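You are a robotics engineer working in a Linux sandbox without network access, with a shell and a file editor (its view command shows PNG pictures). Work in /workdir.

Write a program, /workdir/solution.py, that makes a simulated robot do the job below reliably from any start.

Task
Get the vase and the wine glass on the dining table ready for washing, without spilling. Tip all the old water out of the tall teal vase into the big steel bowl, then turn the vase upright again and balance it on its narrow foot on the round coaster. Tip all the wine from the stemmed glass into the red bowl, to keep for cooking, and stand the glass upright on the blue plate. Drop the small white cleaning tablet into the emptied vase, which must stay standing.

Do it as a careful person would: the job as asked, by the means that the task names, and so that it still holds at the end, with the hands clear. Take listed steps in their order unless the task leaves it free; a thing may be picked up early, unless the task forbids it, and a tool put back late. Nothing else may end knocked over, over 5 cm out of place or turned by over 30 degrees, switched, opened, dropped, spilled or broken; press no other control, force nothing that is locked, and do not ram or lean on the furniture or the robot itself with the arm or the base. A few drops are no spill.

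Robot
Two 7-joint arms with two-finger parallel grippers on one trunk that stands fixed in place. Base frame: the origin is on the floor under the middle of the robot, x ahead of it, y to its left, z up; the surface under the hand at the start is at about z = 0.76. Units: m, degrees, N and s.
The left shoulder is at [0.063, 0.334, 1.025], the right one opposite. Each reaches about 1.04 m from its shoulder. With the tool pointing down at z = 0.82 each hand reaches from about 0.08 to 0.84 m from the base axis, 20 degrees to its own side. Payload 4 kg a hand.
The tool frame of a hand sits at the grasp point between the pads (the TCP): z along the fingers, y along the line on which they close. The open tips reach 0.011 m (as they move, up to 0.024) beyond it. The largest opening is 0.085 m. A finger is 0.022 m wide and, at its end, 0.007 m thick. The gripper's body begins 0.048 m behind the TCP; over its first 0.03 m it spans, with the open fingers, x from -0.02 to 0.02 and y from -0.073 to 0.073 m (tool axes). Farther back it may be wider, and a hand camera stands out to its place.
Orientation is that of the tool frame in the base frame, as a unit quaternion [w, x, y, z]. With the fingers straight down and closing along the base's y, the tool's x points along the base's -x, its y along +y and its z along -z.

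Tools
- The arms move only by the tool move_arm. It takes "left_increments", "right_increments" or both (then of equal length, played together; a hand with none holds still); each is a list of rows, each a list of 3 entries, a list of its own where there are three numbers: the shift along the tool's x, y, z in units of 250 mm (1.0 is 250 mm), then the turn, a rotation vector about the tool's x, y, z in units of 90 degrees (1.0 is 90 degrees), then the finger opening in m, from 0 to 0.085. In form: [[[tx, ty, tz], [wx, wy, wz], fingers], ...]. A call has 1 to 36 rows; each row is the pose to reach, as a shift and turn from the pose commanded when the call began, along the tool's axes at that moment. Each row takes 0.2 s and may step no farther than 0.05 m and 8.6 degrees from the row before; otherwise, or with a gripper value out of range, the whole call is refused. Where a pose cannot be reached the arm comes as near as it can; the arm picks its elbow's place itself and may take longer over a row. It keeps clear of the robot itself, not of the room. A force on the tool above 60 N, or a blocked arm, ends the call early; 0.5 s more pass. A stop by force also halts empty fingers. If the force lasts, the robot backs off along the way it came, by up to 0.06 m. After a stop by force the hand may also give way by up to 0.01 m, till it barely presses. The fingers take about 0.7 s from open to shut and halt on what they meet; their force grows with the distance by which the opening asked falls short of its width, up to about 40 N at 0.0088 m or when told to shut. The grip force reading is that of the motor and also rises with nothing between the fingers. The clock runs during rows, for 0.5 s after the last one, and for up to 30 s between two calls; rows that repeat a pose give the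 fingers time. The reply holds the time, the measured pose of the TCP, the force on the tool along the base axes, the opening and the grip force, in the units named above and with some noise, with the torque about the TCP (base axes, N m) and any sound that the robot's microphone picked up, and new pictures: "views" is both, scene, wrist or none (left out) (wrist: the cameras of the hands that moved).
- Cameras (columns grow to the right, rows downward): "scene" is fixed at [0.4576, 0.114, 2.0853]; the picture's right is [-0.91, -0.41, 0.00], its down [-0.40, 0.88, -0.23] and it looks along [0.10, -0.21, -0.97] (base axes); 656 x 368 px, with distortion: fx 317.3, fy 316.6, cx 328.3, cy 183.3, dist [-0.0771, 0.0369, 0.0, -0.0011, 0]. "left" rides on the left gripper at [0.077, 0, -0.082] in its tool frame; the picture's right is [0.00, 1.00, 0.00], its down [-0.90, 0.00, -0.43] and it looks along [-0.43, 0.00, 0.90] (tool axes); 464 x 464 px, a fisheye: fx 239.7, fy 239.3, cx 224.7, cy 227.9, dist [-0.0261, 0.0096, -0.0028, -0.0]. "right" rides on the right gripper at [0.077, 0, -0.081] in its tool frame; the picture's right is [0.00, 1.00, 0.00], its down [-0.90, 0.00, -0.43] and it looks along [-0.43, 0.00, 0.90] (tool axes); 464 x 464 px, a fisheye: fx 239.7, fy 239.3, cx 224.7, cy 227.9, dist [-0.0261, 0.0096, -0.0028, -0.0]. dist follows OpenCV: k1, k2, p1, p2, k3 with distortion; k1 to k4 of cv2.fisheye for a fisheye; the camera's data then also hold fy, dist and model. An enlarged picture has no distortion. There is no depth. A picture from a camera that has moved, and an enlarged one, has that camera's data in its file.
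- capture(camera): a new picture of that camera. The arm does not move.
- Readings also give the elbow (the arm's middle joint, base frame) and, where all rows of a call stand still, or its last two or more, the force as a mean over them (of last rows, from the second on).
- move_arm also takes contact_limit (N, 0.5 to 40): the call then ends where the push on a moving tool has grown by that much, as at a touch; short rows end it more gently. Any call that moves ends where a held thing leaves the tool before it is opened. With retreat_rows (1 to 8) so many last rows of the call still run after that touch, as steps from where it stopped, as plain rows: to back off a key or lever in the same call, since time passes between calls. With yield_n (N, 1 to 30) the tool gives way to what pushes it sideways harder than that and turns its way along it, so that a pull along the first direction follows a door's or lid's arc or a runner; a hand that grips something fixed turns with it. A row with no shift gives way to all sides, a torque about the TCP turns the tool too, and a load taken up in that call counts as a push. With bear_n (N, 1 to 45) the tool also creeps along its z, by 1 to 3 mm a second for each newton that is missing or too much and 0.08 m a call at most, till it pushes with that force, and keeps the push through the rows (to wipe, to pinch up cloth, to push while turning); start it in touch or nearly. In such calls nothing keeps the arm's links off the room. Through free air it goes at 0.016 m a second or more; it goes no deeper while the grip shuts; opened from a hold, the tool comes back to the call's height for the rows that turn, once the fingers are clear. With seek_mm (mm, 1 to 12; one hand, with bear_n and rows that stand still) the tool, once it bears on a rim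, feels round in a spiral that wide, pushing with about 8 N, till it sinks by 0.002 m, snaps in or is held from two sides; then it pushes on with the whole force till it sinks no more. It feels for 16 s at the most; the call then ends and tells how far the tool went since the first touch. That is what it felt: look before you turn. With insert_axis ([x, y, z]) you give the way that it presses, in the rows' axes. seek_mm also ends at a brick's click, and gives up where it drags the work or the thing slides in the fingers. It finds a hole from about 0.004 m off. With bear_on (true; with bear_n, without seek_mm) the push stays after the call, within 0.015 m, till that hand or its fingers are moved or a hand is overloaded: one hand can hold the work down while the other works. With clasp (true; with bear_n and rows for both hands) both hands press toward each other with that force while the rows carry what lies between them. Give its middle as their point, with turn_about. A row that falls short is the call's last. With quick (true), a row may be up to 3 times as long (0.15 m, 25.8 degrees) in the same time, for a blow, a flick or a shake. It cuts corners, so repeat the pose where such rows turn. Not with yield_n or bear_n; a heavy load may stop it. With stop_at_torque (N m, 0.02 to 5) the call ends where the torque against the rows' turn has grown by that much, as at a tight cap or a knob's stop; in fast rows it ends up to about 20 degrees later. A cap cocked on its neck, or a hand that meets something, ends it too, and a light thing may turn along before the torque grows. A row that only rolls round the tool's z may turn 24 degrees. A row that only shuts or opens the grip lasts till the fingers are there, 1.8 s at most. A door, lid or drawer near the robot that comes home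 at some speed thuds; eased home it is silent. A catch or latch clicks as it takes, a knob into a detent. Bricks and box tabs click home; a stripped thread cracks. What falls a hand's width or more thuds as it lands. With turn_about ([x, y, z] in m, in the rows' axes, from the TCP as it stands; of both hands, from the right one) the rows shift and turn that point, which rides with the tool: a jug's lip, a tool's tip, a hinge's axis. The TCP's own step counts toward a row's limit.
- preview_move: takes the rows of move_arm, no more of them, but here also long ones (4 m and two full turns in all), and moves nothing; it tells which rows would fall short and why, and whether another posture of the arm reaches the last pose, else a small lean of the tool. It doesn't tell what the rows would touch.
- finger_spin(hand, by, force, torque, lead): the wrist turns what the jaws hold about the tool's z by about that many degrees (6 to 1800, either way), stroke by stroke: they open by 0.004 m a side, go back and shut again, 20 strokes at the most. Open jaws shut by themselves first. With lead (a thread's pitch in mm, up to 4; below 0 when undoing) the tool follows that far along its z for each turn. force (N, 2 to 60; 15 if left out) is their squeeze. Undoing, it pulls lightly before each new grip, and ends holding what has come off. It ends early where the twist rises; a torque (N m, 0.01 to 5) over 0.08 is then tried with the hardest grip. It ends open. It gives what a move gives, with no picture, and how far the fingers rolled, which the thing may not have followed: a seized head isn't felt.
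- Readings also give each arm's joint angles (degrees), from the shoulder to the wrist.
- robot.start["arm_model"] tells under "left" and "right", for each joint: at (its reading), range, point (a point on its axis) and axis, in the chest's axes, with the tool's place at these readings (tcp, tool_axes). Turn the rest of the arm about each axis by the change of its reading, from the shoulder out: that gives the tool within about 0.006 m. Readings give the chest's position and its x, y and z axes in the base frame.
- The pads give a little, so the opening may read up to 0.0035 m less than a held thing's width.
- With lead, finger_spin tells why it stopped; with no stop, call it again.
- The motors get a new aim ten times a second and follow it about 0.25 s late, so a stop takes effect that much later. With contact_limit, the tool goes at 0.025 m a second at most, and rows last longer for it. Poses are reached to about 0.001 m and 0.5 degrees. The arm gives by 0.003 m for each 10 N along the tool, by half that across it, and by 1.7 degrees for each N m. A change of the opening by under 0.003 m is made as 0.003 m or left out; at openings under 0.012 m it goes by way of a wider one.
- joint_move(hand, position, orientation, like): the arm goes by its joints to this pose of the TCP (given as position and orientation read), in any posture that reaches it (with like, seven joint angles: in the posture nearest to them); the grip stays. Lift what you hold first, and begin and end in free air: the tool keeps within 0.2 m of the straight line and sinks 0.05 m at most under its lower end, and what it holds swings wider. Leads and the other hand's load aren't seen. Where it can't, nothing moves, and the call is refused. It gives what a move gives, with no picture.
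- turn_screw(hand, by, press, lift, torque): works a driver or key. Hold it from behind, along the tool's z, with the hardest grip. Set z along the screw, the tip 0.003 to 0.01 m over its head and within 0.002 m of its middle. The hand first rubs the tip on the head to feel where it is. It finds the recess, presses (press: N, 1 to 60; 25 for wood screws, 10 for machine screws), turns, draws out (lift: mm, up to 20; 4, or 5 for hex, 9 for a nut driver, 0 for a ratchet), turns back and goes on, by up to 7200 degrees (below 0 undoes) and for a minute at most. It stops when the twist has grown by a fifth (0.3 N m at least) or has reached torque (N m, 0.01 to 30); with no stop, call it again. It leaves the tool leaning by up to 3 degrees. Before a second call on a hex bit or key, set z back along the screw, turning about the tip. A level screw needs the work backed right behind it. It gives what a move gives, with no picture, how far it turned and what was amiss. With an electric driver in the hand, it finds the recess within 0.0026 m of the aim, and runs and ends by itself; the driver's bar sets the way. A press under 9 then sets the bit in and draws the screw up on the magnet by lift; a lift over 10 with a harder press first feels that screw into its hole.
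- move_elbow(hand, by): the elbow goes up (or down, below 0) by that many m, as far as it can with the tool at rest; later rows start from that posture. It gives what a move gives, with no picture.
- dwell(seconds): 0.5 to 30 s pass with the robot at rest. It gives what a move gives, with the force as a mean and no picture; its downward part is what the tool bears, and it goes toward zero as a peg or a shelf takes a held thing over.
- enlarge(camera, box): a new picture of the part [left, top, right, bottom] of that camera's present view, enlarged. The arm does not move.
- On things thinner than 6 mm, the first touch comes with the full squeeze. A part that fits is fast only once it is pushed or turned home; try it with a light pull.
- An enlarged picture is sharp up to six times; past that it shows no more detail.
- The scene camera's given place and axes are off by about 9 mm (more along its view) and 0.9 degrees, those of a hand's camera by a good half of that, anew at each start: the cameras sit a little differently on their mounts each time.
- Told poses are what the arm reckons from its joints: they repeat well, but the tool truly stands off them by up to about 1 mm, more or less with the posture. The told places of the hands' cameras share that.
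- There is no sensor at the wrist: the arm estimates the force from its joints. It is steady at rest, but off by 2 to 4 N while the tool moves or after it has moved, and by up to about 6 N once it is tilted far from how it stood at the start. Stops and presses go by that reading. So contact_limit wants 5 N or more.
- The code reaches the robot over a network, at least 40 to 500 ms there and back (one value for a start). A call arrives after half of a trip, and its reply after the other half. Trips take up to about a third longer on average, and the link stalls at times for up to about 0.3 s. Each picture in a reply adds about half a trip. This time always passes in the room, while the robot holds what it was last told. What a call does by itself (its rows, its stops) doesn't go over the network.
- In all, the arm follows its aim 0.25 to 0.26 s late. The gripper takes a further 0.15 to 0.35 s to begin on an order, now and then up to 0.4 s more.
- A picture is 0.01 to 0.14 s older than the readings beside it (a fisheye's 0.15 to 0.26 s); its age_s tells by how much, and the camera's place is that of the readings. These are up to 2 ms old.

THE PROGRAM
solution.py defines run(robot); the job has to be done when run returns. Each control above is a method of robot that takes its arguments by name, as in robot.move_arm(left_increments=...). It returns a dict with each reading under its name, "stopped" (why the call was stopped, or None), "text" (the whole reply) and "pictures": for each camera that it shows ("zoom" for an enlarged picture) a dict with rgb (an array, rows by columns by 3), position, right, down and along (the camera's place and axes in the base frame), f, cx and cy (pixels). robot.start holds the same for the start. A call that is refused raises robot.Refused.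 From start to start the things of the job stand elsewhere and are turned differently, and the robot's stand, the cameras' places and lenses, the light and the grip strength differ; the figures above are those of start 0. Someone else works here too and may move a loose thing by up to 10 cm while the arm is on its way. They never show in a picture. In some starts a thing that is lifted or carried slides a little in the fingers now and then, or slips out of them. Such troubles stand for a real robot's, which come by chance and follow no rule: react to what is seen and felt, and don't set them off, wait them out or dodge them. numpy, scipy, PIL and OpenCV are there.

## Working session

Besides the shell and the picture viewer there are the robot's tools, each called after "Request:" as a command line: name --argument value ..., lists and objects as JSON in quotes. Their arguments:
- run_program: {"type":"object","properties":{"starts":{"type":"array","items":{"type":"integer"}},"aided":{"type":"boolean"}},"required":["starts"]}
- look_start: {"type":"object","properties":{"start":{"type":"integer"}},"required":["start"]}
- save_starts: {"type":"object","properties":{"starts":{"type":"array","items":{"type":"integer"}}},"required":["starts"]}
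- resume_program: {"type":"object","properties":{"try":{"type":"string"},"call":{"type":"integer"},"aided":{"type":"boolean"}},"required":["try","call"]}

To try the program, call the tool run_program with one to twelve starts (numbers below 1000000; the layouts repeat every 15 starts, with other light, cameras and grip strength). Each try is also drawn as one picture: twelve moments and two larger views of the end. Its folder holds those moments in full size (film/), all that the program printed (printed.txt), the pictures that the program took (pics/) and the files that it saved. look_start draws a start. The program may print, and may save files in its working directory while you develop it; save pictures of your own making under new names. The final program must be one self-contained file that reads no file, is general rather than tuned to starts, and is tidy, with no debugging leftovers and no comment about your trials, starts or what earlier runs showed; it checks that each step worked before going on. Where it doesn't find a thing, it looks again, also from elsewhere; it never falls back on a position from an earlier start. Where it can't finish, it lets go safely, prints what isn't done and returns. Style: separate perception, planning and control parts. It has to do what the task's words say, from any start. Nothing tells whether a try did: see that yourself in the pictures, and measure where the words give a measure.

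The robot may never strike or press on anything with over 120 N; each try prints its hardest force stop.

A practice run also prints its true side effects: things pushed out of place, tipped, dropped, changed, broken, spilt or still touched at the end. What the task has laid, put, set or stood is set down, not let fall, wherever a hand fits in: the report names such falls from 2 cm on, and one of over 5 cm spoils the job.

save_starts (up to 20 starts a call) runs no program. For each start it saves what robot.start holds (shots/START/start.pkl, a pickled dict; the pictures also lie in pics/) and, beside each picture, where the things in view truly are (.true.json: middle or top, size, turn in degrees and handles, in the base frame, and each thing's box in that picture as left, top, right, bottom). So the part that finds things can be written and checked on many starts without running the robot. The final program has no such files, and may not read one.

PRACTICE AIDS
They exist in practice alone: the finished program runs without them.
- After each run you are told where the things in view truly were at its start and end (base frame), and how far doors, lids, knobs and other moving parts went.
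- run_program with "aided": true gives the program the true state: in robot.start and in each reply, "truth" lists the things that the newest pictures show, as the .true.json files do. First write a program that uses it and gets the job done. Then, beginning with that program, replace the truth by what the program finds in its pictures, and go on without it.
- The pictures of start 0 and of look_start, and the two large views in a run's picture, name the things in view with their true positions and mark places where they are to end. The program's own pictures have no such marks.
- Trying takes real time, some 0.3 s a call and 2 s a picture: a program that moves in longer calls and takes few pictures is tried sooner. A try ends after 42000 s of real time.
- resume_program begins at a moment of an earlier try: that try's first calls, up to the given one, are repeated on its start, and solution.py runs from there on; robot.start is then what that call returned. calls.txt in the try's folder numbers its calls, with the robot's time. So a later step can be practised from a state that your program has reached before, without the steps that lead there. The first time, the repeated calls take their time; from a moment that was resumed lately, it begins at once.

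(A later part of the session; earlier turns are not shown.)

```bash
cd /workdir && cat src/a_common.py src/d_plan.py
```

```text
"""Empties a vase and a wine glass into their bowls, stands them on a coaster and a plate, and
drops a cleaning tablet into the vase.

The file has four parts: shared geometry, perception, planning and control; run() is at the end.
Poses are 4 x 4 matrices in the base frame. Lengths are in metres and angles in degrees.
"""
import itertools
from dataclasses import dataclass
from functools import partial

import cv2
import numpy as np
from scipy import ndimage, optimize
from scipy.spatial.transform import Rotation

# ======================================================================================
# Shared geometry
# ======================================================================================

TABLE_Z = 0.76
HANDS = ("left", "right")
CAMERAS = (*HANDS, "scene")
OPEN = 0.085
WRIST_BACK = 0.31
FINGER_HALF_WIDTH = 0.011


@dataclass(frozen=True)
class Shape:
    """A round thing: (height, radius) pairs from foot to rim, and how high it holds what is on it."""
    name: str
    outline: tuple
    floor: float = 0.0

    @property
    def height(self):
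        return self.outline[-1][0]

    @property
    def rim(self):
        return self.outline[-1][1]

    @property
    def widest(self):
        return max(radius for _, radius in self.outline)

    def radius(self, height):
        return np.interp(height, *zip(*self.outline))


VASE = Shape("vase", ((0, 0.041), (0.12, 0.054), (0.17, 0.0585), (0.2, 0.0565), (0.262, 0.0385),
                      (0.275, 0.037), (0.289, 0.0392)))
GLASS = Shape("wine glass", ((0, 0.033), (0.008, 0.005), (0.078, 0.005), (0.087, 0.0177),
                             (0.115, 0.0338), (0.135, 0.037), (0.16, 0.0347), (0.189, 0.0303)))
STEEL_BOWL = Shape("steel bowl", ((0, 0.055), (0.05, 0.105), (0.122, 0.127), (0.123, 0.127)))
RED_BOWL = Shape("red bowl", ((0, 0.05), (0.035, 0.086), (0.09, 0.1035)))
PLATE = Shape("blue plate", ((0, 0.06), (0.024, 0.0995)), floor=0.005)
COASTER = Shape("coaster", ((0, 0.048), (0.006, 0.048)), floor=0.007)
TABLET = Shape("tablet", ((0, 0.022), (0.016, 0.022)))
TABLET_SIZE = (0.036, 0.026, 0.016)
THINGS = (STEEL_BOWL, RED_BOWL, PLATE, COASTER, VASE, GLASS, TABLET)


def other(hand):
    return HANDS[1 - HANDS.index(hand)]


def outward(hand):
    """The sign of y on that hand's side of the robot."""
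    return 1 if hand == "left" else -1


def shift(x=0.0, y=0.0, z=0.0):
    """A translation; arrays give a batch of them."""
    offset = np.stack(np.broadcast_arrays(x, y, z), -1)
    pose = np.tile(np.eye(4), offset.shape[:-1] + (1, 1))
    pose[..., :3, 3] = offset
    return pose


def turn(axis, angle):
    """A rotation about "x", "y" or "z"; an array of angles gives a batch of them."""
    angle = np.radians(angle)
    i, j = {"x": (1, 2), "y": (2, 0), "z": (0, 1)}[axis]
    pose = np.tile(np.eye(4), np.shape(angle) + (1, 1))
    pose[..., i, i] = pose[..., j, j] = np.cos(angle)
    pose[..., j, i] = np.sin(angle)
    pose[..., i, j] = -np.sin(angle)
    return pose


def heading(x, y, z, yaw, pitch=0.0):
    """The tool with its camera on top, pointing along yaw and dipped by pitch below level."""
    return shift(x, y, z) @ turn("z", yaw) @ turn("y", 90 + np.asarray(pitch)) @ turn("z", 180)


def transform(pose, points):
    """Points (n, 3) given in the frame of each pose, in the base frame."""
    return np.asarray(points) @ np.swapaxes(pose[..., :3, :3], -1, -2) + pose[..., None, :3, 3]


def rotation_between(a, b):
    """The rotation vector (degrees, in a's axes) that turns pose a into pose b."""
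    return Rotation.from_matrix(a[:3, :3].T @ b[:3, :3]).as_rotvec(degrees=True)


def pose_gap(a, b):
    return np.linalg.norm(a[:3, 3] - b[:3, 3]), np.linalg.norm(rotation_between(a, b))


def blend(a, b, share):
    pose = a + (b - a) * share
    step = Rotation.from_rotvec(rotation_between(a, b) * share, degrees=True)
    pose[:3, :3] = a[:3, :3] @ step.as_matrix()
    return pose


def tool_pose(readings, hand):
    pose = shift(*readings[f"{hand}_position"])
    pose[:3, :3] = Rotation.from_quat(np.roll(readings[f"{hand}_orientation"], -1)).as_matrix()
    return pose


def grid(*choices):
    """Every combination of the choices, as one array for each of them."""
    return [values.ravel() for values in np.meshgrid(*choices, indexing="ij")]


class Failed(Exception):
    """A step did not work."""


# Upright cylinders (x, y, radius, top): the table, the robot's mast, and the borders of the
# working area, beyond which chairs and other things stand.
SURROUNDINGS = [(0.7, 0, 5.0, TABLE_Z), (-0.08, 0, 0.05, 2.0),
                (5.96, 0, 5.0, 1.05), (0.8, 1.64, 1.0, 1.0), (0.8, -1.82, 1.0, 1.0)]
STANDOFF = 0.085
BACK_OFF = 0.065
HOVER = 0.1
TRAVEL_Z = TABLE_Z + 0.42
CEILING_Z = 1.64
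SUPPORT_HEIGHT = 0.06
TIP_REACH = 0.023
LENS = shift(0.077, 0, -0.082)
HELPER_BACK = shift(-0.03, 0, -0.08)
SHORTLIST = 8


@dataclass(frozen=True)
class Chore:
    """How a vessel is held and emptied, and where it ends."""
    vessel: Shape
    bowl: Shape
    stand: Shape
    grip_height: float
    grip_width: float
    squeeze: float
    full_tilt: float
    two_handed: bool
    leeway: float


# The vase is held by its neck, and the glass under its belly, where it rests on the pads.
WATER = Chore(VASE, STEEL_BOWL, COASTER, grip_height=0.274, grip_width=0.078,
              squeeze=0.015, full_tilt=120, two_handed=True, leeway=0.012)
WINE = Chore(GLASS, RED_BOWL, PLATE, grip_height=0.114, grip_width=0.072,
             squeeze=0.072, full_tilt=125, two_handed=False, leeway=0.025)


class Hold:
    """A level hand on a vessel, which may have slid some way through the fingers."""

    def __init__(self, hand, chore):
        self.hand, self.chore = hand, chore
        self.slide = 0.0

    @property
    def tool(self):
        """The tool's pose in a frame under the foot, with x up along the axis."""
        return shift(self.chore.grip_height + self.slide, 0, 0.002)

    @property
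    def load(self):
        """Spheres in the tool frame that cover the vessel."""
        return place_spheres(np.linalg.inv(self.tool), vessel_spheres(self.chore.vessel))

    def foot(self, pose):
        """The vessel's pose, with z along its axis, for a pose of the tool."""
        return pose @ np.linalg.inv(heading(0, 0, 0, 0) @ self.tool)


@dataclass
class Pour:
    """A vessel's poses at a series of tilts, and the hands' poses in the vessel's frame."""
    tilts: np.ndarray
    vessel: np.ndarray
    tools: dict

    def start(self, hand):
        return self.vessel[0] @ self.tools[hand]

    def tilt_at(self, hand, pose):
        return self.tilts[np.argmin([pose_gap(pose, step)[1] for step in self.vessel @ self.tools[hand]])]

    def paths(self, first, last):
        """The hands' paths from one tilt to another."""
        i, j = (np.argmin(abs(self.tilts - tilt)) for tilt in (first, last))
        steps = np.linspace(i, j, max(2, abs(i - j) + 1)).round().astype(int)
        return {hand: self.vessel[steps] @ tool for hand, tool in self.tools.items()}


@dataclass
class Carry:
    """A loaded hand's path, the joint angles at its end, and its merit with what is to follow."""
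    path: np.ndarray
    joints: np.ndarray
    merit: float


def vessel_spheres(shape):
    """Rings of points on a vessel's wall, in its own frame."""
    height, angle = grid(np.linspace(0, shape.height, 6), np.radians(np.arange(0, 360, 45)))
    radius = shape.radius(height)
    return np.column_stack([height, radius * np.cos(angle), radius * np.sin(angle),
                            np.full(len(height), 0.004)])


def offsets(spheres, cylinders):
    """How far each sphere's centre is outside each cylinder's wall, and above its top."""
    beside = np.linalg.norm(spheres[..., None, :2] - cylinders[:, :2], axis=-1) - cylinders[:, 2]
    return beside, spheres[..., None, 2] - cylinders[:, 3]


def clearance(spheres, cylinders):
    beside, above = offsets(spheres, cylinders)
    distance = np.where((beside > 0) & (above > 0), np.hypot(beside, above), np.maximum(beside, above))
    return (distance - spheres[..., None, 3]).min((-1, -2))


def rise_needed(spheres, cylinders, gap):
    """How far the spheres must be raised together to pass over the cylinders by that gap."""
    beside, above = offsets(spheres, cylinders)
    room = (spheres[..., None, 3] + gap) ** 2 - np.maximum(beside, 0) ** 2
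    return np.where(room > 0, np.sqrt(abs(room)) - above, -np.inf).max((-1, -2))


def separation(a, b):
    distance = np.linalg.norm(a[..., :, None, :3] - b[..., None, :, :3], axis=-1)
    return (distance - a[..., :, None, 3] - b[..., None, :, 3]).min((-1, -2))


def merit(joint_margin, free_space, arms_apart=1.0):
    """Above 0 where a motion is possible; about 1 where it is comfortable in every respect."""
    terms = np.broadcast_arrays((joint_margin - 3) / 17, free_space / 0.04, (arms_apart - 0.01) / 0.05)
    return np.tanh(np.min(terms, 0) * 1.5) + 0.05 * np.tanh(np.array(terms) / 2).mean(0) - 0.05


def best_carry(carries, sequels):
    """The carry that is best together with the merit of its sequel, and its index."""
    merits = np.array([[carry.merit for carry in carries], sequels])
    merits = 0.8 * merits.min(0) + 0.2 * merits.mean(0)
    best = np.argmax(merits)
    return Carry(carries[best].path, carries[best].joints, merits[best]), best


def straight(start, goal, steps):
    return np.array([blend(start, goal, share) for share in np.linspace(0, 1, steps)])


def at_height(pose, z):
    return shift(0, 0, z - pose[..., 2, 3]) @ pose


def rest_pose(hand):
    """Where a hand waits: out of the other's way, with a clear view of the table."""
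    return heading(0.42, 0.45 * outward(hand) - 0.04, TABLE_Z + 0.53, -25 * outward(hand), 52)


class Planner:
    """Chooses poses and paths from the places of the things and the arms' joint angles."""

    def __init__(self, start, places, joints):
        self.arms = {hand: Kinematics(start, hand) for hand in HANDS}
        self.places = places
        self.joints = joints

    def obstacles(self, without=None):
        things = [(*place[:2, 3], shape.widest, place[2, 3] + shape.height + 0.004)
                  for shape, place in self.places.items() if shape is not without]
        pedestals = [(*arm.shoulder[:2], 0.05, arm.shoulder[2]) for arm in self.arms.values()]
        return np.array(things + pedestals + SURROUNDINGS)

    def is_inside_arm(self, shape, place):
        middle = np.array([(*place[:2, 3], place[2, 3] + 0.7 * shape.height, 0.01)])
        return any(separation(arm.spheres(self.joints(hand), NO_FINGERS), middle) < 0
                   for hand, arm in self.arms.items())

    def rate(self, hand, track, without, fingers=OPEN_FINGERS, parts=slice(None)):
        """The merit of each of a batch of joint tracks, while the other arm is at rest."""
        arm, idle = self.arms[hand], self.arms[other(hand)]
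        spheres = arm.spheres(track, fingers)
        apart = separation(spheres, idle.spheres(idle.posture(rest_pose(other(hand)), 1), OPEN_FINGERS))
        room = clearance(spheres[..., parts, :], self.obstacles(without))
        return merit(arm.margin(track).min(-1), room.min(-1), apart.min(-1))

    def rate_poses(self, hand, poses, without, bend=-1, fingers=OPEN_FINGERS):
        return self.rate(hand, self.arms[hand].posture(poses, bend), without, fingers)

    def joints_for(self, hand, pose, bend):
        """Joint angles, well within their limits, that put the hand at a pose or near it."""
        arm = self.arms[hand]
        joints = arm.posture(pose, bend)
        if arm.margin(joints) > 5:
            joints = arm.follow(joints, pose[None, None])[0, 0]
        joints[3] = max(joints[3], 25)
        joints[5] = bend * max(abs(joints[5]), 15)
        return np.clip(joints, arm.low + 5, arm.high - 5)

    def above(self, hand, pose, bend):
        return self.joints_for(hand, at_height(pose, max(pose[2, 3], TRAVEL_Z)), bend)

    def can_go_straight(self, hand, goal):
        arm, joints = self.arms[hand], self.joints(hand)
        return arm.margin(arm.follow(joints, straight(arm.forward(joints)[0], goal, 9)[None, 1:])).min() > 0

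    def joint_route(self, hand, goal):
        """Postures to pass through to the goal, clear of the things and of the other arm."""
        arm, start = self.arms[hand], self.joints(hand)
        swing, lean, elbow = grid((0, -20, 20), (0, -10, -20, -30, 10), (0, 15, 30, -15))
        detours = np.zeros((len(lean), 7))
        detours[:, [0, 1, 3]] = np.column_stack([swing, lean, elbow])
        shares = np.linspace(0, 1, 21)[1:-1, None]
        tracks = start + (goal - start) * shares + detours[:, None] * (1 - abs(2 * shares - 1))
        spheres = arm.spheres(tracks, OPEN_FINGERS)
        idle = self.arms[other(hand)].spheres(self.joints(other(hand)), OPEN_FINGERS)
        room = np.min([clearance(spheres, self.obstacles()), separation(spheres, idle),
                       CEILING_Z + 0.05 - (spheres[..., 2] + spheres[..., 3]).max(-1)], (0, 2))
        middles = (start + goal) / 2 + detours
        room[(middles[:, 3] > arm.high[3] - 5) | (middles[:, 3] < 20)] = -1
        best = np.argmax(np.minimum(room, 0.05) - 1e-4 * abs(detours).sum(1))
        return [middles[best], goal] if detours[best].any() else [goal]

    def carries(self, hold, joints, goals):
        """For each goal, the best way there: up, round the shoulder over the things, and down."""
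        arm, vessel = self.arms[hold.hand], hold.chore.vessel
        start, shoulder = arm.forward(joints)[0], shift(*arm.shoulder)
        bulge, lift = grid((0, 0.08, 0.16, -0.08), (0, 0.08, 0.16))
        shares = np.linspace(0, 1, 21)
        bulges = shift(np.outer(bulge, np.sin(np.pi * shares)))
        arcs = []
        for goal in goals:
            wrists = np.linalg.inv(shoulder) @ [start, goal] @ shift(z=-WRIST_BACK)
            swings = np.degrees(np.arctan2(wrists[:, 1, 3], wrists[:, 0, 3]))
            local = [blend(*turn("z", -swings) @ wrists, share) for share in shares]
            arc = shoulder @ turn("z", np.linspace(*swings, len(shares))) @ bulges @ local
            arcs.append(at_height(arc @ shift(z=WRIST_BACK), max(start[2, 3], goal[2, 3])))
        spheres = hand_spheres(np.array(arcs), np.vstack([OPEN_FINGERS, hold.load]))
        rise = np.maximum(0, rise_needed(spheres, self.obstacles(vessel), 0.03).max(-1)) + lift
        arcs = shift(z=rise)[:, :, None] @ arcs
        paths = np.array([[np.concatenate([straight(start, arc[0], 5), arc, straight(arc[-1], goal, 5)])
                           for arc in variants] for goal, variants in zip(goals, arcs)])
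        tracks = arm.follow(joints, np.concatenate(paths), rounds=2).reshape(*paths.shape[:3], 7)
        merits = self.rate(hold.hand, tracks, vessel, parts=LINKS) - 0.3 * abs(bulge) - 0.8 * rise
        return [Carry(paths[i, j], tracks[i, j, -1], merits[i, j] + 0.3) for i, j in enumerate(merits.argmax(1))]

    def side_poses(self, hold, place, stand_back):
        """Tool poses on the vessel standing at a place, best first, with their merits."""
        poses = heading(*place[:3, 3], np.arange(-140, 141, 5)) @ hold.tool
        back = poses @ shift(z=-stand_back)
        stages = np.stack([poses, back, shift(z=0.12) @ poses, shift(z=0.06) @ back], 1)
        merits = self.rate_poses(hold.hand, stages, hold.chore.vessel)
        order = np.argsort(-merits)
        return poses[order], merits[order]

    def approach(self, hold):
        """Poses that lead from above, by way of the vessel's side, to the grip."""
        vessel = hold.chore.vessel
        grip = self.side_poses(hold, self.places[vessel], STANDOFF)[0][0]
        stages = grip @ shift(z=np.array([-STANDOFF, -0.05, 0, 0]))
        return [at_height(stages[0], self.places[vessel][2, 3] + vessel.height + 0.07), *stages]

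    def on_stand(self, chore):
        return self.places[chore.stand] @ shift(z=chore.stand.floor)

    def free_spot(self, vessel, near):
        """The nearest place on the table with room for the vessel."""
        x, y = grid(np.arange(0.38, 0.76, 0.02), np.arange(-0.5, 0.4, 0.02))
        spots = np.column_stack([x, y, np.full((len(x), 2), (TABLE_Z, vessel.widest))])
        cylinders = self.obstacles(vessel)
        room = clearance(spots[:, None], cylinders[cylinders[:, 3] > TABLE_Z])
        best = np.argmax(10 * np.minimum(room, 0.06) - np.hypot(x - near[0, 3], y - near[1, 3]))
        return shift(x[best], y[best], TABLE_Z)

    def lookouts(self, hand, place, bend):
        """Poses from which a free hand's camera sees a place, each from another side."""
        yaw, dip = grid(np.arange(-120, 121, 40), (55, 75, 95))
        poses = (heading(*place[:3, 3], yaw, dip) @ shift(z=-0.46 / np.sin(np.radians(dip)))
                 @ turn("y", 15))
        arm, busy = self.arms[hand], self.arms[other(hand)]
        joints = arm.posture(poses, bend)
        spheres = arm.spheres(joints, OPEN_FINGERS)
        merits = merit(arm.margin(joints), clearance(spheres, self.obstacles()),
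                       separation(spheres, busy.spheres(self.joints(other(hand)), OPEN_FINGERS)) - 0.03)
        sides = np.arange(0, len(poses), 3) + merits.reshape(-1, 3).argmax(1)
        return [poses[i] for i in sorted(sides, key=lambda i: -merits[i])[:3] if merits[i] > 0.2]

    def choose_hold(self, chore, emptied):
        """The hold with the hand that best suits all the steps which are still to come."""
        def worth(hold):
            grips, grip_merits = self.side_poses(hold, self.places[chore.vessel], STANDOFF)
            joints, merits = self.arms[hold.hand].posture(grips[0], -1), [grip_merits[0]]
            if not emptied:
                carry = self.pour(hold, joints)[0]
                joints, merits = carry.joints, merits + [carry.merit]
            merits.append(self.carry_over(hold, joints, self.on_stand(chore)).merit)
            return min(merits) + 0.1 * sum(merits)
        return max((Hold(hand, chore) for hand in HANDS), key=worth)

    def carry_over(self, hold, joints, place):
        """The way that brings the vessel a little above the place where it is to stand."""
        poses = self.side_poses(hold, place, BACK_OFF)[0][:SHORTLIST]
        carries = self.carries(hold, joints, shift(z=HOVER) @ poses)
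        endings = np.stack([poses, poses @ shift(z=-BACK_OFF)], 1)
        tracks = self.arms[hold.hand].follow([carry.joints for carry in carries], endings)
        return best_carry(carries, self.rate(hold.hand, tracks, hold.chore.vessel))[0]

    def pour_poses(self, hold, tilts, yaw, side, short, skew):
        """The vessel tipping sideways over the bowl, as low as it can, and the hands on it.

        One hand turns the vessel about its lip. A heavy vessel turns about the other hand's shut
        fingers instead, which lie across under its body and bear most of its weight.
        """
        chore, vessel = hold.chore, hold.chore.vessel
        tools = {hold.hand: hold.tool @ shift(np.zeros_like(side))}
        pivot_height, pivot_out = vessel.height, vessel.rim
        if chore.two_handed:
            pivot_height, pivot_out = SUPPORT_HEIGHT, vessel.radius(SUPPORT_HEIGHT) + FINGER_HALF_WIDTH
            tools[other(hold.hand)] = (shift(pivot_height, side * pivot_out) @ turn("y", 180 - skew)
                                       @ turn("z", -90 * side) @ shift(z=0.001))
        to_bowl = (vessel.height - pivot_height) * np.sin(np.radians(np.maximum(tilts, 90))) + short[:, None]
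        poses = (heading(*self.places[chore.bowl][:2, 3], 0, yaw)[:, None] @ shift(y=-side[:, None] * to_bowl)
                 @ turn("z", side[:, None] * tilts) @ shift(-pivot_height, -side * pivot_out)[:, None])
        spheres = [place_spheres(poses, vessel_spheres(vessel))]
        for hand, tool in tools.items():
            fingers = OPEN_FINGERS if hand == hold.hand else SHUT_FINGERS
            spheres.append(hand_spheres(poses @ tool[:, None], fingers))
        heights = rise_needed(np.concatenate(spheres, -2), self.obstacles(vessel), 0.022)
        if chore.two_handed:
            waiting = hand_spheres(poses[:, 0] @ tools[other(hold.hand)] @ HELPER_BACK, SHUT_FINGERS)
            heights[:, 0] = np.maximum(heights[:, 0], rise_needed(waiting, self.obstacles(vessel), 0.025))
        return poses, heights, tools

    def rate_pours(self, hold, options, joints=None):
        """The merits of ways of pouring: easy on the arms, and low over the bowl."""
        chore, tilts = hold.chore, np.linspace(0, hold.chore.full_tilt, 7)
        poses, heights, tools = self.pour_poses(hold, tilts, *options)
        poses = shift(z=heights) @ poses
        arm, paths = self.arms[hold.hand], poses @ hold.tool
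        track = arm.follow(arm.posture(paths[:, 0], -1) if joints is None else joints, paths)
        if chore.two_handed:
            helper, paths = self.arms[other(hold.hand)], poses @ tools[other(hold.hand)][:, None]
            paths = np.concatenate([paths[:, :1] @ HELPER_BACK, paths], 1)
            helping = helper.follow(helper.posture(paths[:, 0], -1), paths)
            bodies = arm.spheres(track, OPEN_FINGERS), helper.spheres(helping[:, 1:], SHUT_FINGERS)
            links = np.concatenate([body[..., LINKS, :] for body in bodies], -2)
            merits = merit(np.minimum(arm.margin(track).min(1), helper.margin(helping).min(1)),
                           clearance(links, self.obstacles(chore.vessel)).min(1), separation(*bodies).min(1))
        else:
            merits = self.rate(hold.hand, track, chore.vessel, parts=LINKS)
        mouth = (poses[:, -3:] @ shift(chore.vessel.height))[..., 2, 3].mean(1)
        fall = mouth - TABLE_Z - chore.bowl.height
        return np.where(merits > 0, merits * np.exp(-3 * (fall - 0.08) - options[2]), merits)

    def pour(self, hold, joints):
        """The best way of pouring, and the way to its beginning."""
        chore = hold.chore
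        short, skews = np.array([0.2, 0.35]) * chore.bowl.rim, (-12, 0, 12) if chore.two_handed else (0,)
        options = np.array(grid(np.arange(-120, 121, 10), (1, -1), short, skews))
        options = options[:, np.argsort(-self.rate_pours(hold, options))[:SHORTLIST]]
        tilts = np.linspace(0, chore.full_tilt, 61)
        poses, heights, tools = self.pour_poses(hold, tilts, *options)
        heights = ndimage.gaussian_filter1d(ndimage.maximum_filter1d(heights, 7), 2.5, mode="nearest")
        poses = shift(z=heights) @ poses
        carries = self.carries(hold, joints, poses[:, 0] @ hold.tool)
        carry, best = best_carry(carries, self.rate_pours(hold, options, [carry.joints for carry in carries]))
        return carry, Pour(tilts, poses[best], {hand: tool[best] for hand, tool in tools.items()})

    def tablet_approach(self):
        """The hand for the tablet, poses that lead to the grip, and the width between the pads."""
        quarter, pitch = grid(np.arange(4), (90, 80, 70, 60, 50))
        tips = 0.003 + FINGER_HALF_WIDTH * np.cos(np.radians(pitch))
        grips = self.places[TABLET] @ heading(0, 0, tips, 90 * quarter, pitch) @ shift(z=-TIP_REACH)
        stages = grips[:, None] @ shift(z=np.array([-0.08, -0.03, 0, 0]))
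        checked = np.concatenate([stages, shift(z=np.array([0.08, 0.16])) @ stages[:, :1]], 1)
        options = []
        for hand in HANDS:
            merits = self.rate_poses(hand, checked, TABLET, 1, NO_FINGERS)
            merits *= np.where(merits > 0, 1 - (90 - pitch) / 200 - 0.08 * (quarter % 2), 1)
            best = np.argmax(merits)
            options.append((min(merits[best], self.tablet_drop(hand)[1]),
                            hand, stages[best], TABLET_SIZE[1 - quarter[best] % 2]))
        return max(options, key=lambda option: option[0])[1:]

    def tablet_drop(self, hand):
        """Poses that bring the fingertips down to the vase's mouth, and their merit."""
        yaw, pitch = grid(np.arange(-90, 91, 15), (90, 75, 60, 45, 30))
        tips = VASE.height + 0.01 + 0.015 * np.cos(np.radians(pitch))
        poses = self.places[VASE] @ heading(0, 0, tips, yaw, pitch) @ shift(z=0.004 - TIP_REACH)
        stages = shift(z=np.array([0.06, 0.03, 0])) @ poses[:, None]
        merits = self.rate_poses(hand, stages, None, 1, NO_FINGERS)
        best = np.argmax(merits - (90 - pitch) / 300 - abs(yaw) / 2000)
        return stages[best], merits[best]

    def peering(self):
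        """A hand, and the pose in which its camera is right above the vase's neck."""
        yaw, pitch, height = grid(np.arange(-90, 91, 15), (90, 80, 70), (0.18, 0.15))
        poses = self.places[VASE] @ heading(0, 0, VASE.height + height, yaw, pitch) @ np.linalg.inv(LENS)
        merits = np.array([self.rate_poses(hand, poses[:, None], None, 1) for hand in HANDS])
        side, best = np.unravel_index(np.argmax(merits - (90 - pitch) / 300 - abs(yaw) / 2000), merits.shape)
        return HANDS[side], poses[best]
```

```bash
cd /workdir && cat src/f_job.py
```

```text
class Job:
    """The steps of the job, each one checked before the next begins."""

    def __init__(self, robot):
        self.rig, self.eyes = Rig(robot), Eyes(robot)
        self.views = self.eyes.views_of(robot.start)
        self.places, self.seen, self.hard_to_see = {}, set(), set()
        self.planner = Planner(robot.start, self.places, self.rig.joints)
        # The hand that carries something, that thing, and the tool's pose and opening when it took it.
        self.carrier = self.carried = self.taken_at = self.taken_width = None
        self.hold = None
        self.emptied = set()
        self.tablet_in_vase = False

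    # ----- looking -----

    def notice(self, views, shape, anywhere=False):
        """Updates a thing's place if the views show it, near its last place or anywhere."""
        known = {thing: place for thing, place in self.places.items() if not (anywhere and thing is shape)}
        place = self.eyes.find(shape, views, known)
        if place is None or self.planner.is_inside_arm(shape, place):
            return False
        self.places[shape] = place
        self.seen.add(shape)
        return True

    def off_centre(self, chore):
        """How far a vessel stands from the middle of its stand."""
        if self.carried is chore.vessel or not {chore.vessel, chore.stand} <= set(self.places):
            return np.inf
        return pose_gap(self.places[chore.vessel], self.planner.on_stand(chore))[0]

    def is_hidden(self, shape):
        return (shape is self.carried or shape is TABLET and self.tablet_in_vase
                or shape is COASTER and self.off_centre(WATER) < 0.04)

    def look(self):
        self.views, self.seen = self.eyes.capture(CAMERAS), set()
        for shape in THINGS:
            if not self.is_hidden(shape):
                self.notice(self.views, shape)

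    def seek(self, *shapes):
        """Looks from other sides, with the free hands, for those things that the last look didn't show."""
        views = list(self.views)
        for shape in (shape for shape in shapes if shape not in self.seen):
            for hand in (hand for hand in HANDS if hand != self.carrier):
                aim = self.places.get(shape, shift(0.6, 0.2 * outward(hand), TABLE_Z))
                for pose in self.planner.lookouts(hand, aim, self.bend(hand)):
                    if shape not in self.seen:
                        self.travel(hand, pose, self.bend(hand))
                        views += self.eyes.capture([hand])
                        self.notice(views, shape)
                self.park(hand)
            if shape not in self.seen and not self.notice(views, shape, anywhere=True):
                raise Missing(f"found no {shape.name}")

    def verify(self, *needed):
        """Looks again, and raises if anything has been moved or is slipping from the fingers."""
        before = dict(self.places)
        self.look()
        if self.carried:
            self.verify_grip()
        self.seek(*needed)
        for shape, place in before.items():
            if pose_gap(place, self.places[shape])[0] > 0.02:
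                raise Moved(f"the {shape.name} has been moved")

    def verify_grip(self):
        if not self.rig.grips(self.carrier):
            raise Failed(f"the {self.carried.name} has left the fingers")
        if self.carried is VASE:
            gripped = self.hold.foot(self.rig.pose(self.carrier)) @ shift(z=self.hold.slide)
            self.hold.slide = self.eyes.measure_slide(self.views[CAMERAS.index(self.carrier)], gripped)
            if self.hold.slide > SLIDE_LIMIT and VASE not in self.emptied:
                raise Failed("the vase has slid too far to be tipped")

    def survey(self):
        """Turns the hands to the table, and calibrates the cameras on what they see meanwhile."""
        for share in (0.5, 1):
            for hand in HANDS:
                start, goal = self.rig.joints(hand), self.planner.above(hand, rest_pose(hand), 1)
                self.rig.swing(hand, self.planner.arms[hand], start + share * (goal - start))
            self.views += self.eyes.capture(CAMERAS if share == 1 else HANDS)
        self.eyes.calibrate(self.views)
        for shape in THINGS:
            self.notice(self.views, shape)

    # ----- moving -----

    def bend(self, hand):
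        return 1 if self.rig.joints(hand)[5] > 0 else -1

    def reach(self, hand, goal):
        """Goes straight to a pose near by, or by the joints if that would run into their limits."""
        if self.planner.can_go_straight(hand, goal):
            self.rig.move(hand, goal, FREE)
        else:
            self.rig.swing(hand, self.planner.arms[hand], self.planner.joints_for(hand, goal, self.bend(hand)))

    def travel(self, hand, goal, bend):
        """Rises over everything on the table, swings across, looks, and comes down to the goal."""
        arm, pose = self.planner.arms[hand], self.rig.pose(hand)
        if np.less(pose_gap(pose, goal), (0.01, 3)).all():
            return
        if pose[2, 3] < TRAVEL_Z - 0.02:
            self.reach(hand, arm.forward(self.planner.above(hand, pose, self.bend(hand)))[0])
        for joints in self.planner.joint_route(hand, self.planner.above(hand, goal, bend)):
            self.rig.swing(hand, arm, joints)
        if goal[2, 3] < TRAVEL_Z - 0.1:
            self.verify()
        if pose_gap(self.rig.pose(hand), goal)[0] > 0.005:
            self.reach(hand, goal)

    def park(self, hand):
        self.travel(hand, rest_pose(hand), self.bend(hand))
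        if self.rig.fingers[hand] < OPEN:
            self.rig.grip(hand, OPEN)

    def close_in(self, hand, shape, stages, bend):
        """Goes through poses that lead to a thing, correcting each by a new look at it."""
        planned = self.places[shape]
        self.park(other(hand))
        self.travel(hand, stages[0], bend)
        way_back = []
        try:
            for stage in stages[1:]:
                way_back.insert(0, self.rig.pose(hand))
                self.verify()
                if shape not in self.seen | self.hard_to_see:
                    self.hard_to_see.add(shape)
                    raise Moved(f"the {shape.name} does not show where it was")
                if pose_gap(planned, self.places[shape])[1] > 15:
                    raise Moved(f"the {shape.name} has been turned")
                goal = self.places[shape] @ np.linalg.inv(planned) @ stage
                self.rig.move(hand, goal, CAREFUL, contact_limit=10)
        except Failed:
            self.rig.follow({hand: [self.rig.pose(hand), *way_back]}, CAREFUL)
            raise

    def take(self, hand, shape, width, squeeze):
        """Closes the fingers on a thing and lifts it off."""
        self.carrier, self.carried, self.taken_at = hand, shape, self.rig.pose(hand)
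        self.taken_width = self.rig.grip(hand, width - squeeze)
        if abs(self.taken_width - width) > 0.006:
            raise Failed(f"the fingers missed the {shape.name}")
        self.rig.move(hand, shift(z=0.02) @ self.taken_at, CAREFUL)

    def let_go(self):
        hand, opening = self.carrier, TABLET_OPENING if self.carried is TABLET else OPEN
        self.carrier = self.carried = None
        self.rig.grip(hand, opening)
        if self.rig.pose(hand)[2, 3] < TRAVEL_Z - 0.02:
            self.rig.move(hand, self.rig.pose(hand) @ shift(z=-BACK_OFF), CAREFUL)

    # ----- the vase and the glass -----

    def reseat(self):
        """Lets a glass that has ridden up between the pads sink back onto them."""
        if self.carried is GLASS and self.rig.read(self.carrier, "opening") < self.taken_width - 0.005:
            try:
                self.rig.grip(self.carrier, self.taken_width - 0.001)
            finally:
                self.rig.grip(self.carrier, 0)

    def carry(self, path):
        try:
            self.reseat()
            self.rig.follow({self.carrier: path}, CARRY)
            self.rig.move(self.carrier, path[-1], CAREFUL)
            self.reseat()
        finally:
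            self.places[self.carried] = shift(*self.hold.foot(self.rig.pose(self.carrier))[:3, 3])

    def carry_over(self, place):
        self.carry(self.planner.carry_over(self.hold, self.rig.joints(self.carrier), place).path)

    def lay_fingers_on(self, helper, pose):
        """Closes in on the vessel's side until the holding hand feels the push."""
        twists = []
        for gap in (0.006, 0.001, -0.001, -0.003, -0.005, -0.008):
            self.rig.move(helper, pose @ shift(-gap), CAREFUL)
            self.rig.wait(0.5)
            twists.append(self.rig.twist(self.carrier))
            if abs(twists[-1] - twists[0]) > 0.12:
                return
        raise Failed("the supporting fingers did not meet the vase")

    def tip_out(self, pour):
        """Tips the vessel slowly while it runs, lets it drip off, and turns it upright again."""
        try:
            self.rig.follow(pour.paths(0, DRY_TILT), CARRY)
            self.verify()
            self.rig.follow(pour.paths(DRY_TILT, pour.tilts[-1]), CAREFUL)
            self.rig.wait(4)
            self.emptied.add(self.carried)
        finally:
            self.rig.follow(pour.paths(pour.tilt_at(self.carrier, self.rig.pose(self.carrier)), 0), CARRY)

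    def tip_out_with_help(self, pour):
        helper = other(self.carrier)
        on_vase = pour.start(helper)
        beside, back = on_vase @ shift(-0.025), on_vase @ HELPER_BACK
        self.rig.grip(helper, 0)
        self.travel(helper, back, -1)
        try:
            self.rig.move(helper, beside, CARRY)
            self.verify()
            self.lay_fingers_on(helper, on_vase)
            self.tip_out(pour)
        finally:
            self.rig.follow({helper: [self.rig.pose(helper), beside, back]}, CARRY)

    def empty(self, chore):
        self.verify(chore.bowl)
        carry, pour = self.planner.pour(self.hold, self.rig.joints(self.carrier))
        self.carry(carry.path)
        self.verify(chore.bowl)
        try:
            (self.tip_out_with_help if chore.two_handed else self.tip_out)(pour)
        finally:
            self.park(other(self.carrier))

    def upright_at(self, place):
        """The tool's pose that stands the held vessel on a place without turning it."""
        facing = self.hold.foot(self.rig.pose(self.carrier))[:2, 0]
        return heading(*place[:3, 3], np.degrees(np.arctan2(facing[1], facing[0]))) @ self.hold.tool

    def lower(self, place):
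        self.rig.move(self.carrier, shift(z=0.025) @ self.upright_at(place), CAREFUL)

    def set_down(self, place):
        """Feels down until the vessel's foot bears on the place, and lets go.

        A touch that comes too early only counts if it comes three times at the same height.
        """
        goal, heights = self.upright_at(place), [np.inf, np.inf]
        while self.rig.grips(self.carrier) and self.rig.feel(self.carrier, shift(z=-0.012) @ goal):
            heights.append(self.rig.pose(self.carrier)[2, 3])
            if heights[-1] < goal[2, 3] + 0.004 or heights[-3] - heights[-1] < 0.002:
                break
        self.places[self.carried] = place
        self.let_go()

    def do_chore(self, chore):
        """Empties a vessel and stands it in its place, as far as that is still to do."""
        if not self.carried:
            self.seek(chore.vessel, *{chore.bowl, chore.stand} - set(self.places))
            self.hold = self.planner.choose_hold(chore, chore.vessel in self.emptied)
            self.close_in(self.hold.hand, chore.vessel, self.planner.approach(self.hold), -1)
            self.take(self.hold.hand, chore.vessel, chore.grip_width, chore.squeeze)
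        if chore.vessel not in self.emptied:
            self.empty(chore)
        if pose_gap(self.hold.foot(self.rig.pose(self.carrier)), self.planner.on_stand(chore))[0] > 0.05:
            self.verify(chore.stand)
            self.carry_over(self.planner.on_stand(chore))
            self.verify(chore.stand)
        self.lower(self.planner.on_stand(chore))
        self.verify()
        self.set_down(self.planner.on_stand(chore))

    # ----- the tablet -----

    def pick_tablet(self):
        self.seek(TABLET)
        hand, stages, width = self.planner.tablet_approach()
        self.rig.grip(hand, TABLET_OPENING)
        self.close_in(hand, TABLET, stages, 1)
        self.take(hand, TABLET, width, squeeze=0.007)
        self.rig.move(hand, stages[0], CARRY)
        self.verify(VASE)

    def peer_into_vase(self):
        hand, pose = self.planner.peering()
        self.park(other(hand))
        self.travel(hand, pose, 1)
        self.tablet_in_vase = self.eyes.sees_tablet_in(*self.eyes.capture([hand]), self.places[VASE])

    def do_tablet(self):
        """Drops the tablet into the vase. If it doesn't show in there, it is looked for on the table."""
        if not self.carried:
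            if TABLET not in self.seen or not self.eyes.vase_bottoms:
                self.peer_into_vase()
            if self.tablet_in_vase:
                return
            self.pick_tablet()
        self.close_in(self.carrier, VASE, self.planner.tablet_drop(self.carrier)[0], 1)
        self.verify_grip()
        self.let_go()
        self.peer_into_vase()
        if not self.tablet_in_vase:
            self.clear_hands()
            self.tablet_in_vase = not self.notice(self.eyes.capture(CAMERAS), TABLET, anywhere=True)

    # ----- the whole job -----

    def put_back(self):
        """Sets down what is held: where it was taken, or a vessel that has left there on a free spot."""
        hand = self.carrier
        has_left = pose_gap(self.rig.pose(hand), self.taken_at)[0] > 0.04
        if self.carried is TABLET:
            if has_left:
                self.travel(hand, self.taken_at @ shift(z=-0.08), 1)
            self.rig.feel(hand, self.taken_at)
            self.let_go()
        elif has_left:
            spot = self.planner.free_spot(self.carried, self.rig.pose(hand))
            self.carry_over(spot)
            self.lower(spot)
            self.set_down(spot)
        else:
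            self.set_down(self.places[self.carried])

    def clear_hands(self):
        if self.carried:
            self.rig.wait(1)
            if self.rig.grips(self.carrier):
                self.put_back()
            else:
                self.let_go()
        for hand in HANDS:
            self.park(hand)

    def take_stock(self, failure):
        """Looks at how things stand, with the hands clear unless a thing has merely been moved."""
        if not self.places:
            self.survey()
            return
        if not isinstance(failure, Moved):
            self.clear_hands()
        self.look()
        self.seek(*self.emptied - {self.carried})
        if self.is_hidden(COASTER):
            self.notice(self.views, COASTER, anywhere=True)

    def to_do(self):
        """What is not done yet, in the task's order: the thing to handle, and the step in words."""
        steps = []
        for chore in (WATER, WINE):
            if chore.vessel not in self.emptied:
                steps.append((chore.vessel, f"tipping the {chore.vessel.name} out into the {chore.bowl.name}"))
            if self.off_centre(chore) > chore.leeway or chore.vessel not in self.seen:
                steps.append((chore.vessel, f"standing the {chore.vessel.name} on the {chore.stand.name}"))
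        if not self.tablet_in_vase:
            steps.append((TABLET, "dropping the tablet into the vase"))
        return steps

    def run(self):
        handlers = {VASE: partial(self.do_chore, WATER), GLASS: partial(self.do_chore, WINE), TABLET: self.do_tablet}
        failure = None
        for _ in range(ROUNDS):
            try:
                self.take_stock(failure)
                if not self.to_do():
                    print("The job is done.")
                    return
                handlers[self.carried or self.to_do()[0][0]]()
                failure = None
            except Failed as error:
                print(f"A step did not work: {error}")
                if isinstance(error, Missing) and isinstance(failure, Missing):
                    break
                failure = error
        self.give_up()

    def give_up(self):
        for _ in range(3):
            try:
                self.clear_hands()
                self.look()
                break
            except Failed as error:
                print(f"The hands are not clear yet: {error}")
        for _, step in self.to_do():
            print(f"Not done: {step}")


def run(robot):
    Job(robot).run()
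```

```bash
cd /workdir && cat src/e_rig.py src/c_kin.py; cat dev/build.sh dev/mk.sh dev/why.py
```

```text
# ======================================================================================
# Control
# ======================================================================================

# Speeds as (metres, degrees) per row.
FREE = (0.035, 7.0)
CARRY = (0.02, 4.0)
CAREFUL = (0.008, 2.0)
FEEL = (0.002, 1.0)
MAX_ROWS = 36
# Up to this tilt nothing runs out.
DRY_TILT = 50
SLIDE_LIMIT = 0.012
TABLET_OPENING = 0.06
ROUNDS = 16


class Moved(Failed):
    """A thing is no longer where the plan has it."""


class Missing(Failed):
    """A thing does not show from any side."""


class Refused(Failed):
    """The robot would not begin a move."""


class Stopped(Failed):
    """A move has ended early, on a touch or a slip."""


class Rig:
    """The robot's calls in terms of poses, and its latest readings."""

    def __init__(self, robot):
        self.robot = robot
        self.readings = robot.start
        self.fingers = {hand: OPEN for hand in HANDS}

    def read(self, hand, name):
        return np.array(self.readings[f"{hand}_{name}"])

    def joints(self, hand):
        return self.read(hand, "joint angles")

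    def pose(self, hand):
        return tool_pose(self.readings, hand)

    def twist(self, hand):
        """The torque on the tool about the line of its fingers."""
        return self.read(hand, "wrist_torque") @ self.pose(hand)[:3, 2]

    def grips(self, hand):
        """Whether something keeps the fingers from closing as far as they were told to."""
        return self.read(hand, "opening") > self.fingers[hand] + 0.002

    def call(self, name, **arguments):
        """Makes a call that moves or waits, and raises if it did not run to its end."""
        try:
            self.readings = getattr(self.robot, name)(**arguments)
        except self.robot.Refused as refusal:
            raise Refused(f"{name} was refused: {refusal}") from refusal
        if self.readings["stopped"]:
            raise Stopped(self.readings["stopped"])

    def wait(self, seconds):
        self.call("dwell", seconds=seconds)

    def send(self, steps, **options):
        """Plays rows; steps holds each hand's poses relative to its present aim."""
        for hand, poses in steps.items():
            options[f"{hand}_increments"] = [
                [(pose[:3, 3] / 0.25).tolist(), (rotation_between(np.eye(4), pose) / 90).tolist(),
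                 self.fingers[hand]] for pose in poses]
        self.call("move_arm", **options)

    def follow(self, paths, speed, **options):
        """Moves one hand, or both in step, along paths that begin where the hands are."""
        gaps = [[pose_gap(a, b) for a, b in zip(path, path[1:])] for path in paths.values()]
        clock = np.append(0, np.cumsum((np.array(gaps) / speed).max((0, 2)) + 1e-6))

        def pose_at(path, moment):
            index = min(np.interp(moment, clock, np.arange(len(clock))), len(clock) - 1 - 1e-9)
            return blend(path[int(index)], path[int(index) + 1], index % 1)

        marks = np.linspace(0, clock[-1], 2 + int(clock[-1] / (MAX_ROWS - 4)))
        for begin, end in zip(marks, marks[1:]):
            count = np.arange(1, np.ceil(end - begin) + 4)
            paces = np.minimum(np.minimum(count, count[::-1]), 4)
            moments = begin + (end - begin) * np.cumsum(paces) / paces.sum()
            self.send({hand: np.linalg.inv(pose_at(path, begin)) @ [pose_at(path, m) for m in moments]
                       for hand, path in paths.items()}, **options)
            for hand, path in paths.items():
                distance, angle = pose_gap(self.pose(hand), pose_at(path, end))
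                if distance > 0.015 or angle > 5:
                    raise Failed(f"the {hand} hand fell short by {distance:.3f} m and {angle:.0f} degrees")

    def move(self, hand, goal, speed, **options):
        self.follow({hand: [self.pose(hand), goal]}, speed, **options)

    def feel(self, hand, goal):
        """Moves slowly towards the goal until the hand pushes on something; tells whether it did."""
        try:
            self.move(hand, goal, FEEL, contact_limit=6)
        except Stopped:
            return True
        return False

    def grip(self, hand, opening):
        """Sets the fingers, waits until they rest, and returns their opening."""
        self.fingers[hand] = float(opening)
        self.send({hand: [np.eye(4)] * 3})
        return float(self.read(hand, "opening"))

    def swing(self, hand, arm, goal, splits=3):
        """Goes to a posture by the joints; a swing that the robot refuses is made in pieces."""
        start, pose = self.joints(hand), arm.forward(goal)[0]
        orientation = np.roll(Rotation.from_matrix(pose[:3, :3]).as_quat(), 1)
        try:
            self.call("joint_move", hand=hand, position=pose[:3, 3].tolist(),
                      orientation=orientation.tolist(), like=goal.tolist())
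        except Refused:
            if splits:
                self.swing(hand, arm, (start + goal) / 2, splits - 1)
                self.swing(hand, arm, goal, splits - 1)
            else:
                self.follow({hand: arm.forward(np.linspace(start, goal, 6))[0]}, FREE)

# ======================================================================================
# Planning
# ======================================================================================

# Spheres (x, y, z, radius) in the tool frame that cover the wrist, the gripper and its camera.
HAND_SPHERES = np.array([
    (0, 0, -0.31, 0.052), (0, 0, -0.26, 0.045), (0, 0, -0.21, 0.043), (0, 0, -0.16, 0.043),
    (0, 0, -0.115, 0.043), (-0.035, 0, -0.098, 0.027), (0.08, 0, -0.095, 0.022),
    (0.06, 0.028, -0.148, 0.028), (0.06, -0.028, -0.148, 0.028), (0, 0, -0.072, 0.027),
    (0, 0.048, -0.068, 0.027), (0, -0.048, -0.068, 0.027)])
NO_FINGERS = np.zeros((0, 4))
SHUT_FINGERS = np.array([(0, 0, 0.01, 0.016), (0, 0, -0.025, 0.027)])
OPEN_FINGERS = np.array([(0, side * y, z, radius) for side in (1, -1)
                         for y, z, radius in ((0.048, -0.002, 0.016), (0.056, -0.035, 0.021))])
# Those of an arm's spheres that cover the upper arm and the forearm.
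LINKS = slice(9)
# Degrees that the last joint gains at its limit because the elbow then swings along.
ELBOW_RELIEF = np.array([0, 0, 0, 0, 0, 0, 7])


class Kinematics:
    """One arm, whose joints turn about z, y, z, y, z, y, z when it stands straight up."""

    def __init__(self, start, hand):
        model = start["arm_model"][hand]
        frame = shift(*start["chest position"])
        frame[:3, :3] = np.transpose(start["chest axes"])
        points, self.signs = [], []
        for reading, point, axis in zip(model["at"], model["point"], model["axis"]):
            points.append(transform(frame, [point])[0])
            self.signs.append(np.sign(sum(frame[:3, :3] @ axis)))
            undo = np.eye(4)
            undo[:3, :3] = Rotation.from_rotvec(-reading * np.array(axis), degrees=True).as_matrix()
            frame = frame @ shift(*point) @ undo @ shift(*-np.array(point))
        tool = shift(*model["tcp"])
        tool[:3, :3] = Rotation.from_matrix(np.transpose(model["tool_axes"])).as_matrix()
        self.tool = shift(*-points[-1]) @ frame @ tool
        self.links = np.diff(points, axis=0, prepend=np.zeros((1, 3)))
        self.shoulder = np.append(points[0][:2], points[1][2])
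        self.upper_arm, self.forearm = points[3][2] - points[1][2], points[5][2] - points[3][2]
        self.low, self.high = np.transpose(model["range"])

    def forward(self, joints):
        """The tool's pose, and each joint's place and axis, for joint angles (..., 7)."""
        frame, points, axes = np.eye(4), [], []
        for i, name in enumerate("zyzyzyz"):
            frame = frame @ shift(*self.links[i]) @ turn(name, self.signs[i] * joints[..., i])
            points.append(frame[..., :3, 3])
            axes.append(self.signs[i] * frame[..., :3, "xyz".index(name)])
        return frame @ self.tool, np.stack(points, -2), np.stack(axes, -2)

    def posture(self, poses, bend):
        """Rough joint angles with the elbow on top and the wrist bent up (-1) or down (1)."""
        wrist = poses[..., :3, 3] - WRIST_BACK * poses[..., :3, 2] - self.shoulder
        a, b, span = self.upper_arm, self.forearm, np.linalg.norm(wrist, axis=-1)
        elbow = np.arccos(np.clip((span ** 2 - a * a - b * b) / (2 * a * b), -1, 1))
        lean = np.arccos(wrist[..., 2] / span) - np.arctan2(b * np.sin(elbow), a + b * np.cos(elbow))
        swing = np.arctan2(wrist[..., 1], wrist[..., 0])
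        forearm = turn("y", -np.degrees(lean + elbow)) @ turn("z", -np.degrees(swing))
        rest = (forearm @ poses)[..., :3, :3] @ self.tool[:3, :3].T
        angles = (swing, lean, np.zeros_like(lean), elbow,
                  np.arctan2(bend * rest[..., 1, 2], bend * rest[..., 0, 2]),
                  bend * np.arccos(np.clip(rest[..., 2, 2], -1, 1)),
                  np.arctan2(bend * rest[..., 2, 1], -bend * rest[..., 2, 0]))
        return np.degrees(np.stack(angles, -1)) * self.signs

    def follow(self, joints, paths, rounds=4):
        """The joint angles along paths (n, steps, 4, 4), each joint moving as little as it can."""
        joints = np.broadcast_to(joints, (len(paths), 7))
        track = []
        for goal in np.swapaxes(paths, 0, 1):
            for _ in range(rounds):
                pose, points, axes = self.forward(joints)
                twist = np.cross(pose[:, :3, :3], goal[:, :3, :3], axis=1).sum(-1) / 2
                error = np.hstack([goal[:, :3, 3] - pose[:, :3, 3], twist])[..., None]
                effect = np.concatenate([np.cross(axes, pose[:, None, :3, 3] - points), axes], -1)
                normal = np.swapaxes(effect, 1, 2) @ effect + 1e-4 * np.eye(6)
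                step = np.degrees(effect @ np.linalg.solve(normal, error))[..., 0]
                joints = joints + step / np.maximum(1, abs(step).max(1, keepdims=True) / 15)
            track.append(joints)
        return np.stack(track, 1)

    def margin(self, joints):
        """Degrees to the nearest joint limit, to a stretched elbow or to a straight wrist."""
        to_limit = (np.minimum(joints - self.low, self.high - joints) + ELBOW_RELIEF).min(-1)
        return np.minimum(to_limit, np.minimum(joints[..., 3] - 20, abs(joints[..., 5]) - 5))

    def spheres(self, joints, fingers):
        """Spheres that cover the arm from the middle of the upper arm to the fingertips."""
        pose, points, _ = self.forward(joints)
        shoulder, elbow, wrist = (points[..., i, None, :] for i in (1, 3, 5))
        centres = np.concatenate([
            shoulder + (elbow - shoulder) * np.linspace(0.4, 1, 5)[:, None],
            elbow + (wrist - elbow) * np.linspace(0.2, 0.8, 4)[:, None]], -2)
        links = np.concatenate([centres, np.full(centres.shape[:-1] + (1,), 0.055)], -1)
        return np.concatenate([links, hand_spheres(pose, fingers)], -2)


def place_spheres(poses, spheres):
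    centres = transform(poses, spheres[:, :3])
    return np.concatenate([centres, np.broadcast_to(spheres[:, 3:], centres.shape[:-1] + (1,))], -1)


def hand_spheres(poses, fingers):
    return place_spheres(poses, np.vstack([HAND_SPHERES, fingers]))

#!/bin/bash
# usage: dev/build.sh [job file]   (default: the real job)
cd /workdir
P=src/b_perception.py; [ -f $P ] || P=
cat src/a_common.py $P src/c_kin.py src/d_plan.py src/e_rig.py ${@:-src/f_job.py} > solution.py
#!/bin/bash
export OMP_NUM_THREADS=1 OPENBLAS_NUM_THREADS=1; cd /workdir; m=$(( ($1+$2)/2 ))
(python3 dev/mock.py $1 $m $3 > /tmp/a.txt 2>&1 & python3 dev/mock.py $m $2 $3 > /tmp/b.txt 2>&1; wait); cat /tmp/a.txt /tmp/b.txt | grep -v 'job is done' | sed "s/'tablet off 0.00.'//" | cut -c1-${W:-420}
import sys; sys.argv=sys.argv[:1]+sys.argv[1:]
src=open('/workdir/dev/mock.py').read().split("if __name__")[0]; exec(src)
pour=Planner.pour; co=Planner.carry_over
def p2(s,hold,j):
    c,p=pour(s,hold,j); T=p.start(hold.hand); print('   pour',hold.hand,hold.chore.vessel.name,round(c.merit,2),T[:3,3],T[:3,2],c.joints.round(),s.places[hold.chore.bowl][:2,3]); return c,p
def c2(s,hold,j,pl):
    c=co(s,hold,j,pl); print('   over',hold.hand,round(c.merit,2)); return c
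Planner.pour=p2; Planner.carry_over=c2; ROUNDS=4
for seed in map(int,sys.argv[2:]):
    m=Mock(seed,int(sys.argv[1])); print(seed,{k.name:v[:2,3] for k,v in m.P.items()}); run(m); print(m.notes[:6],{k:v for k,v in m.worst.items() if v[0]<.012})
```

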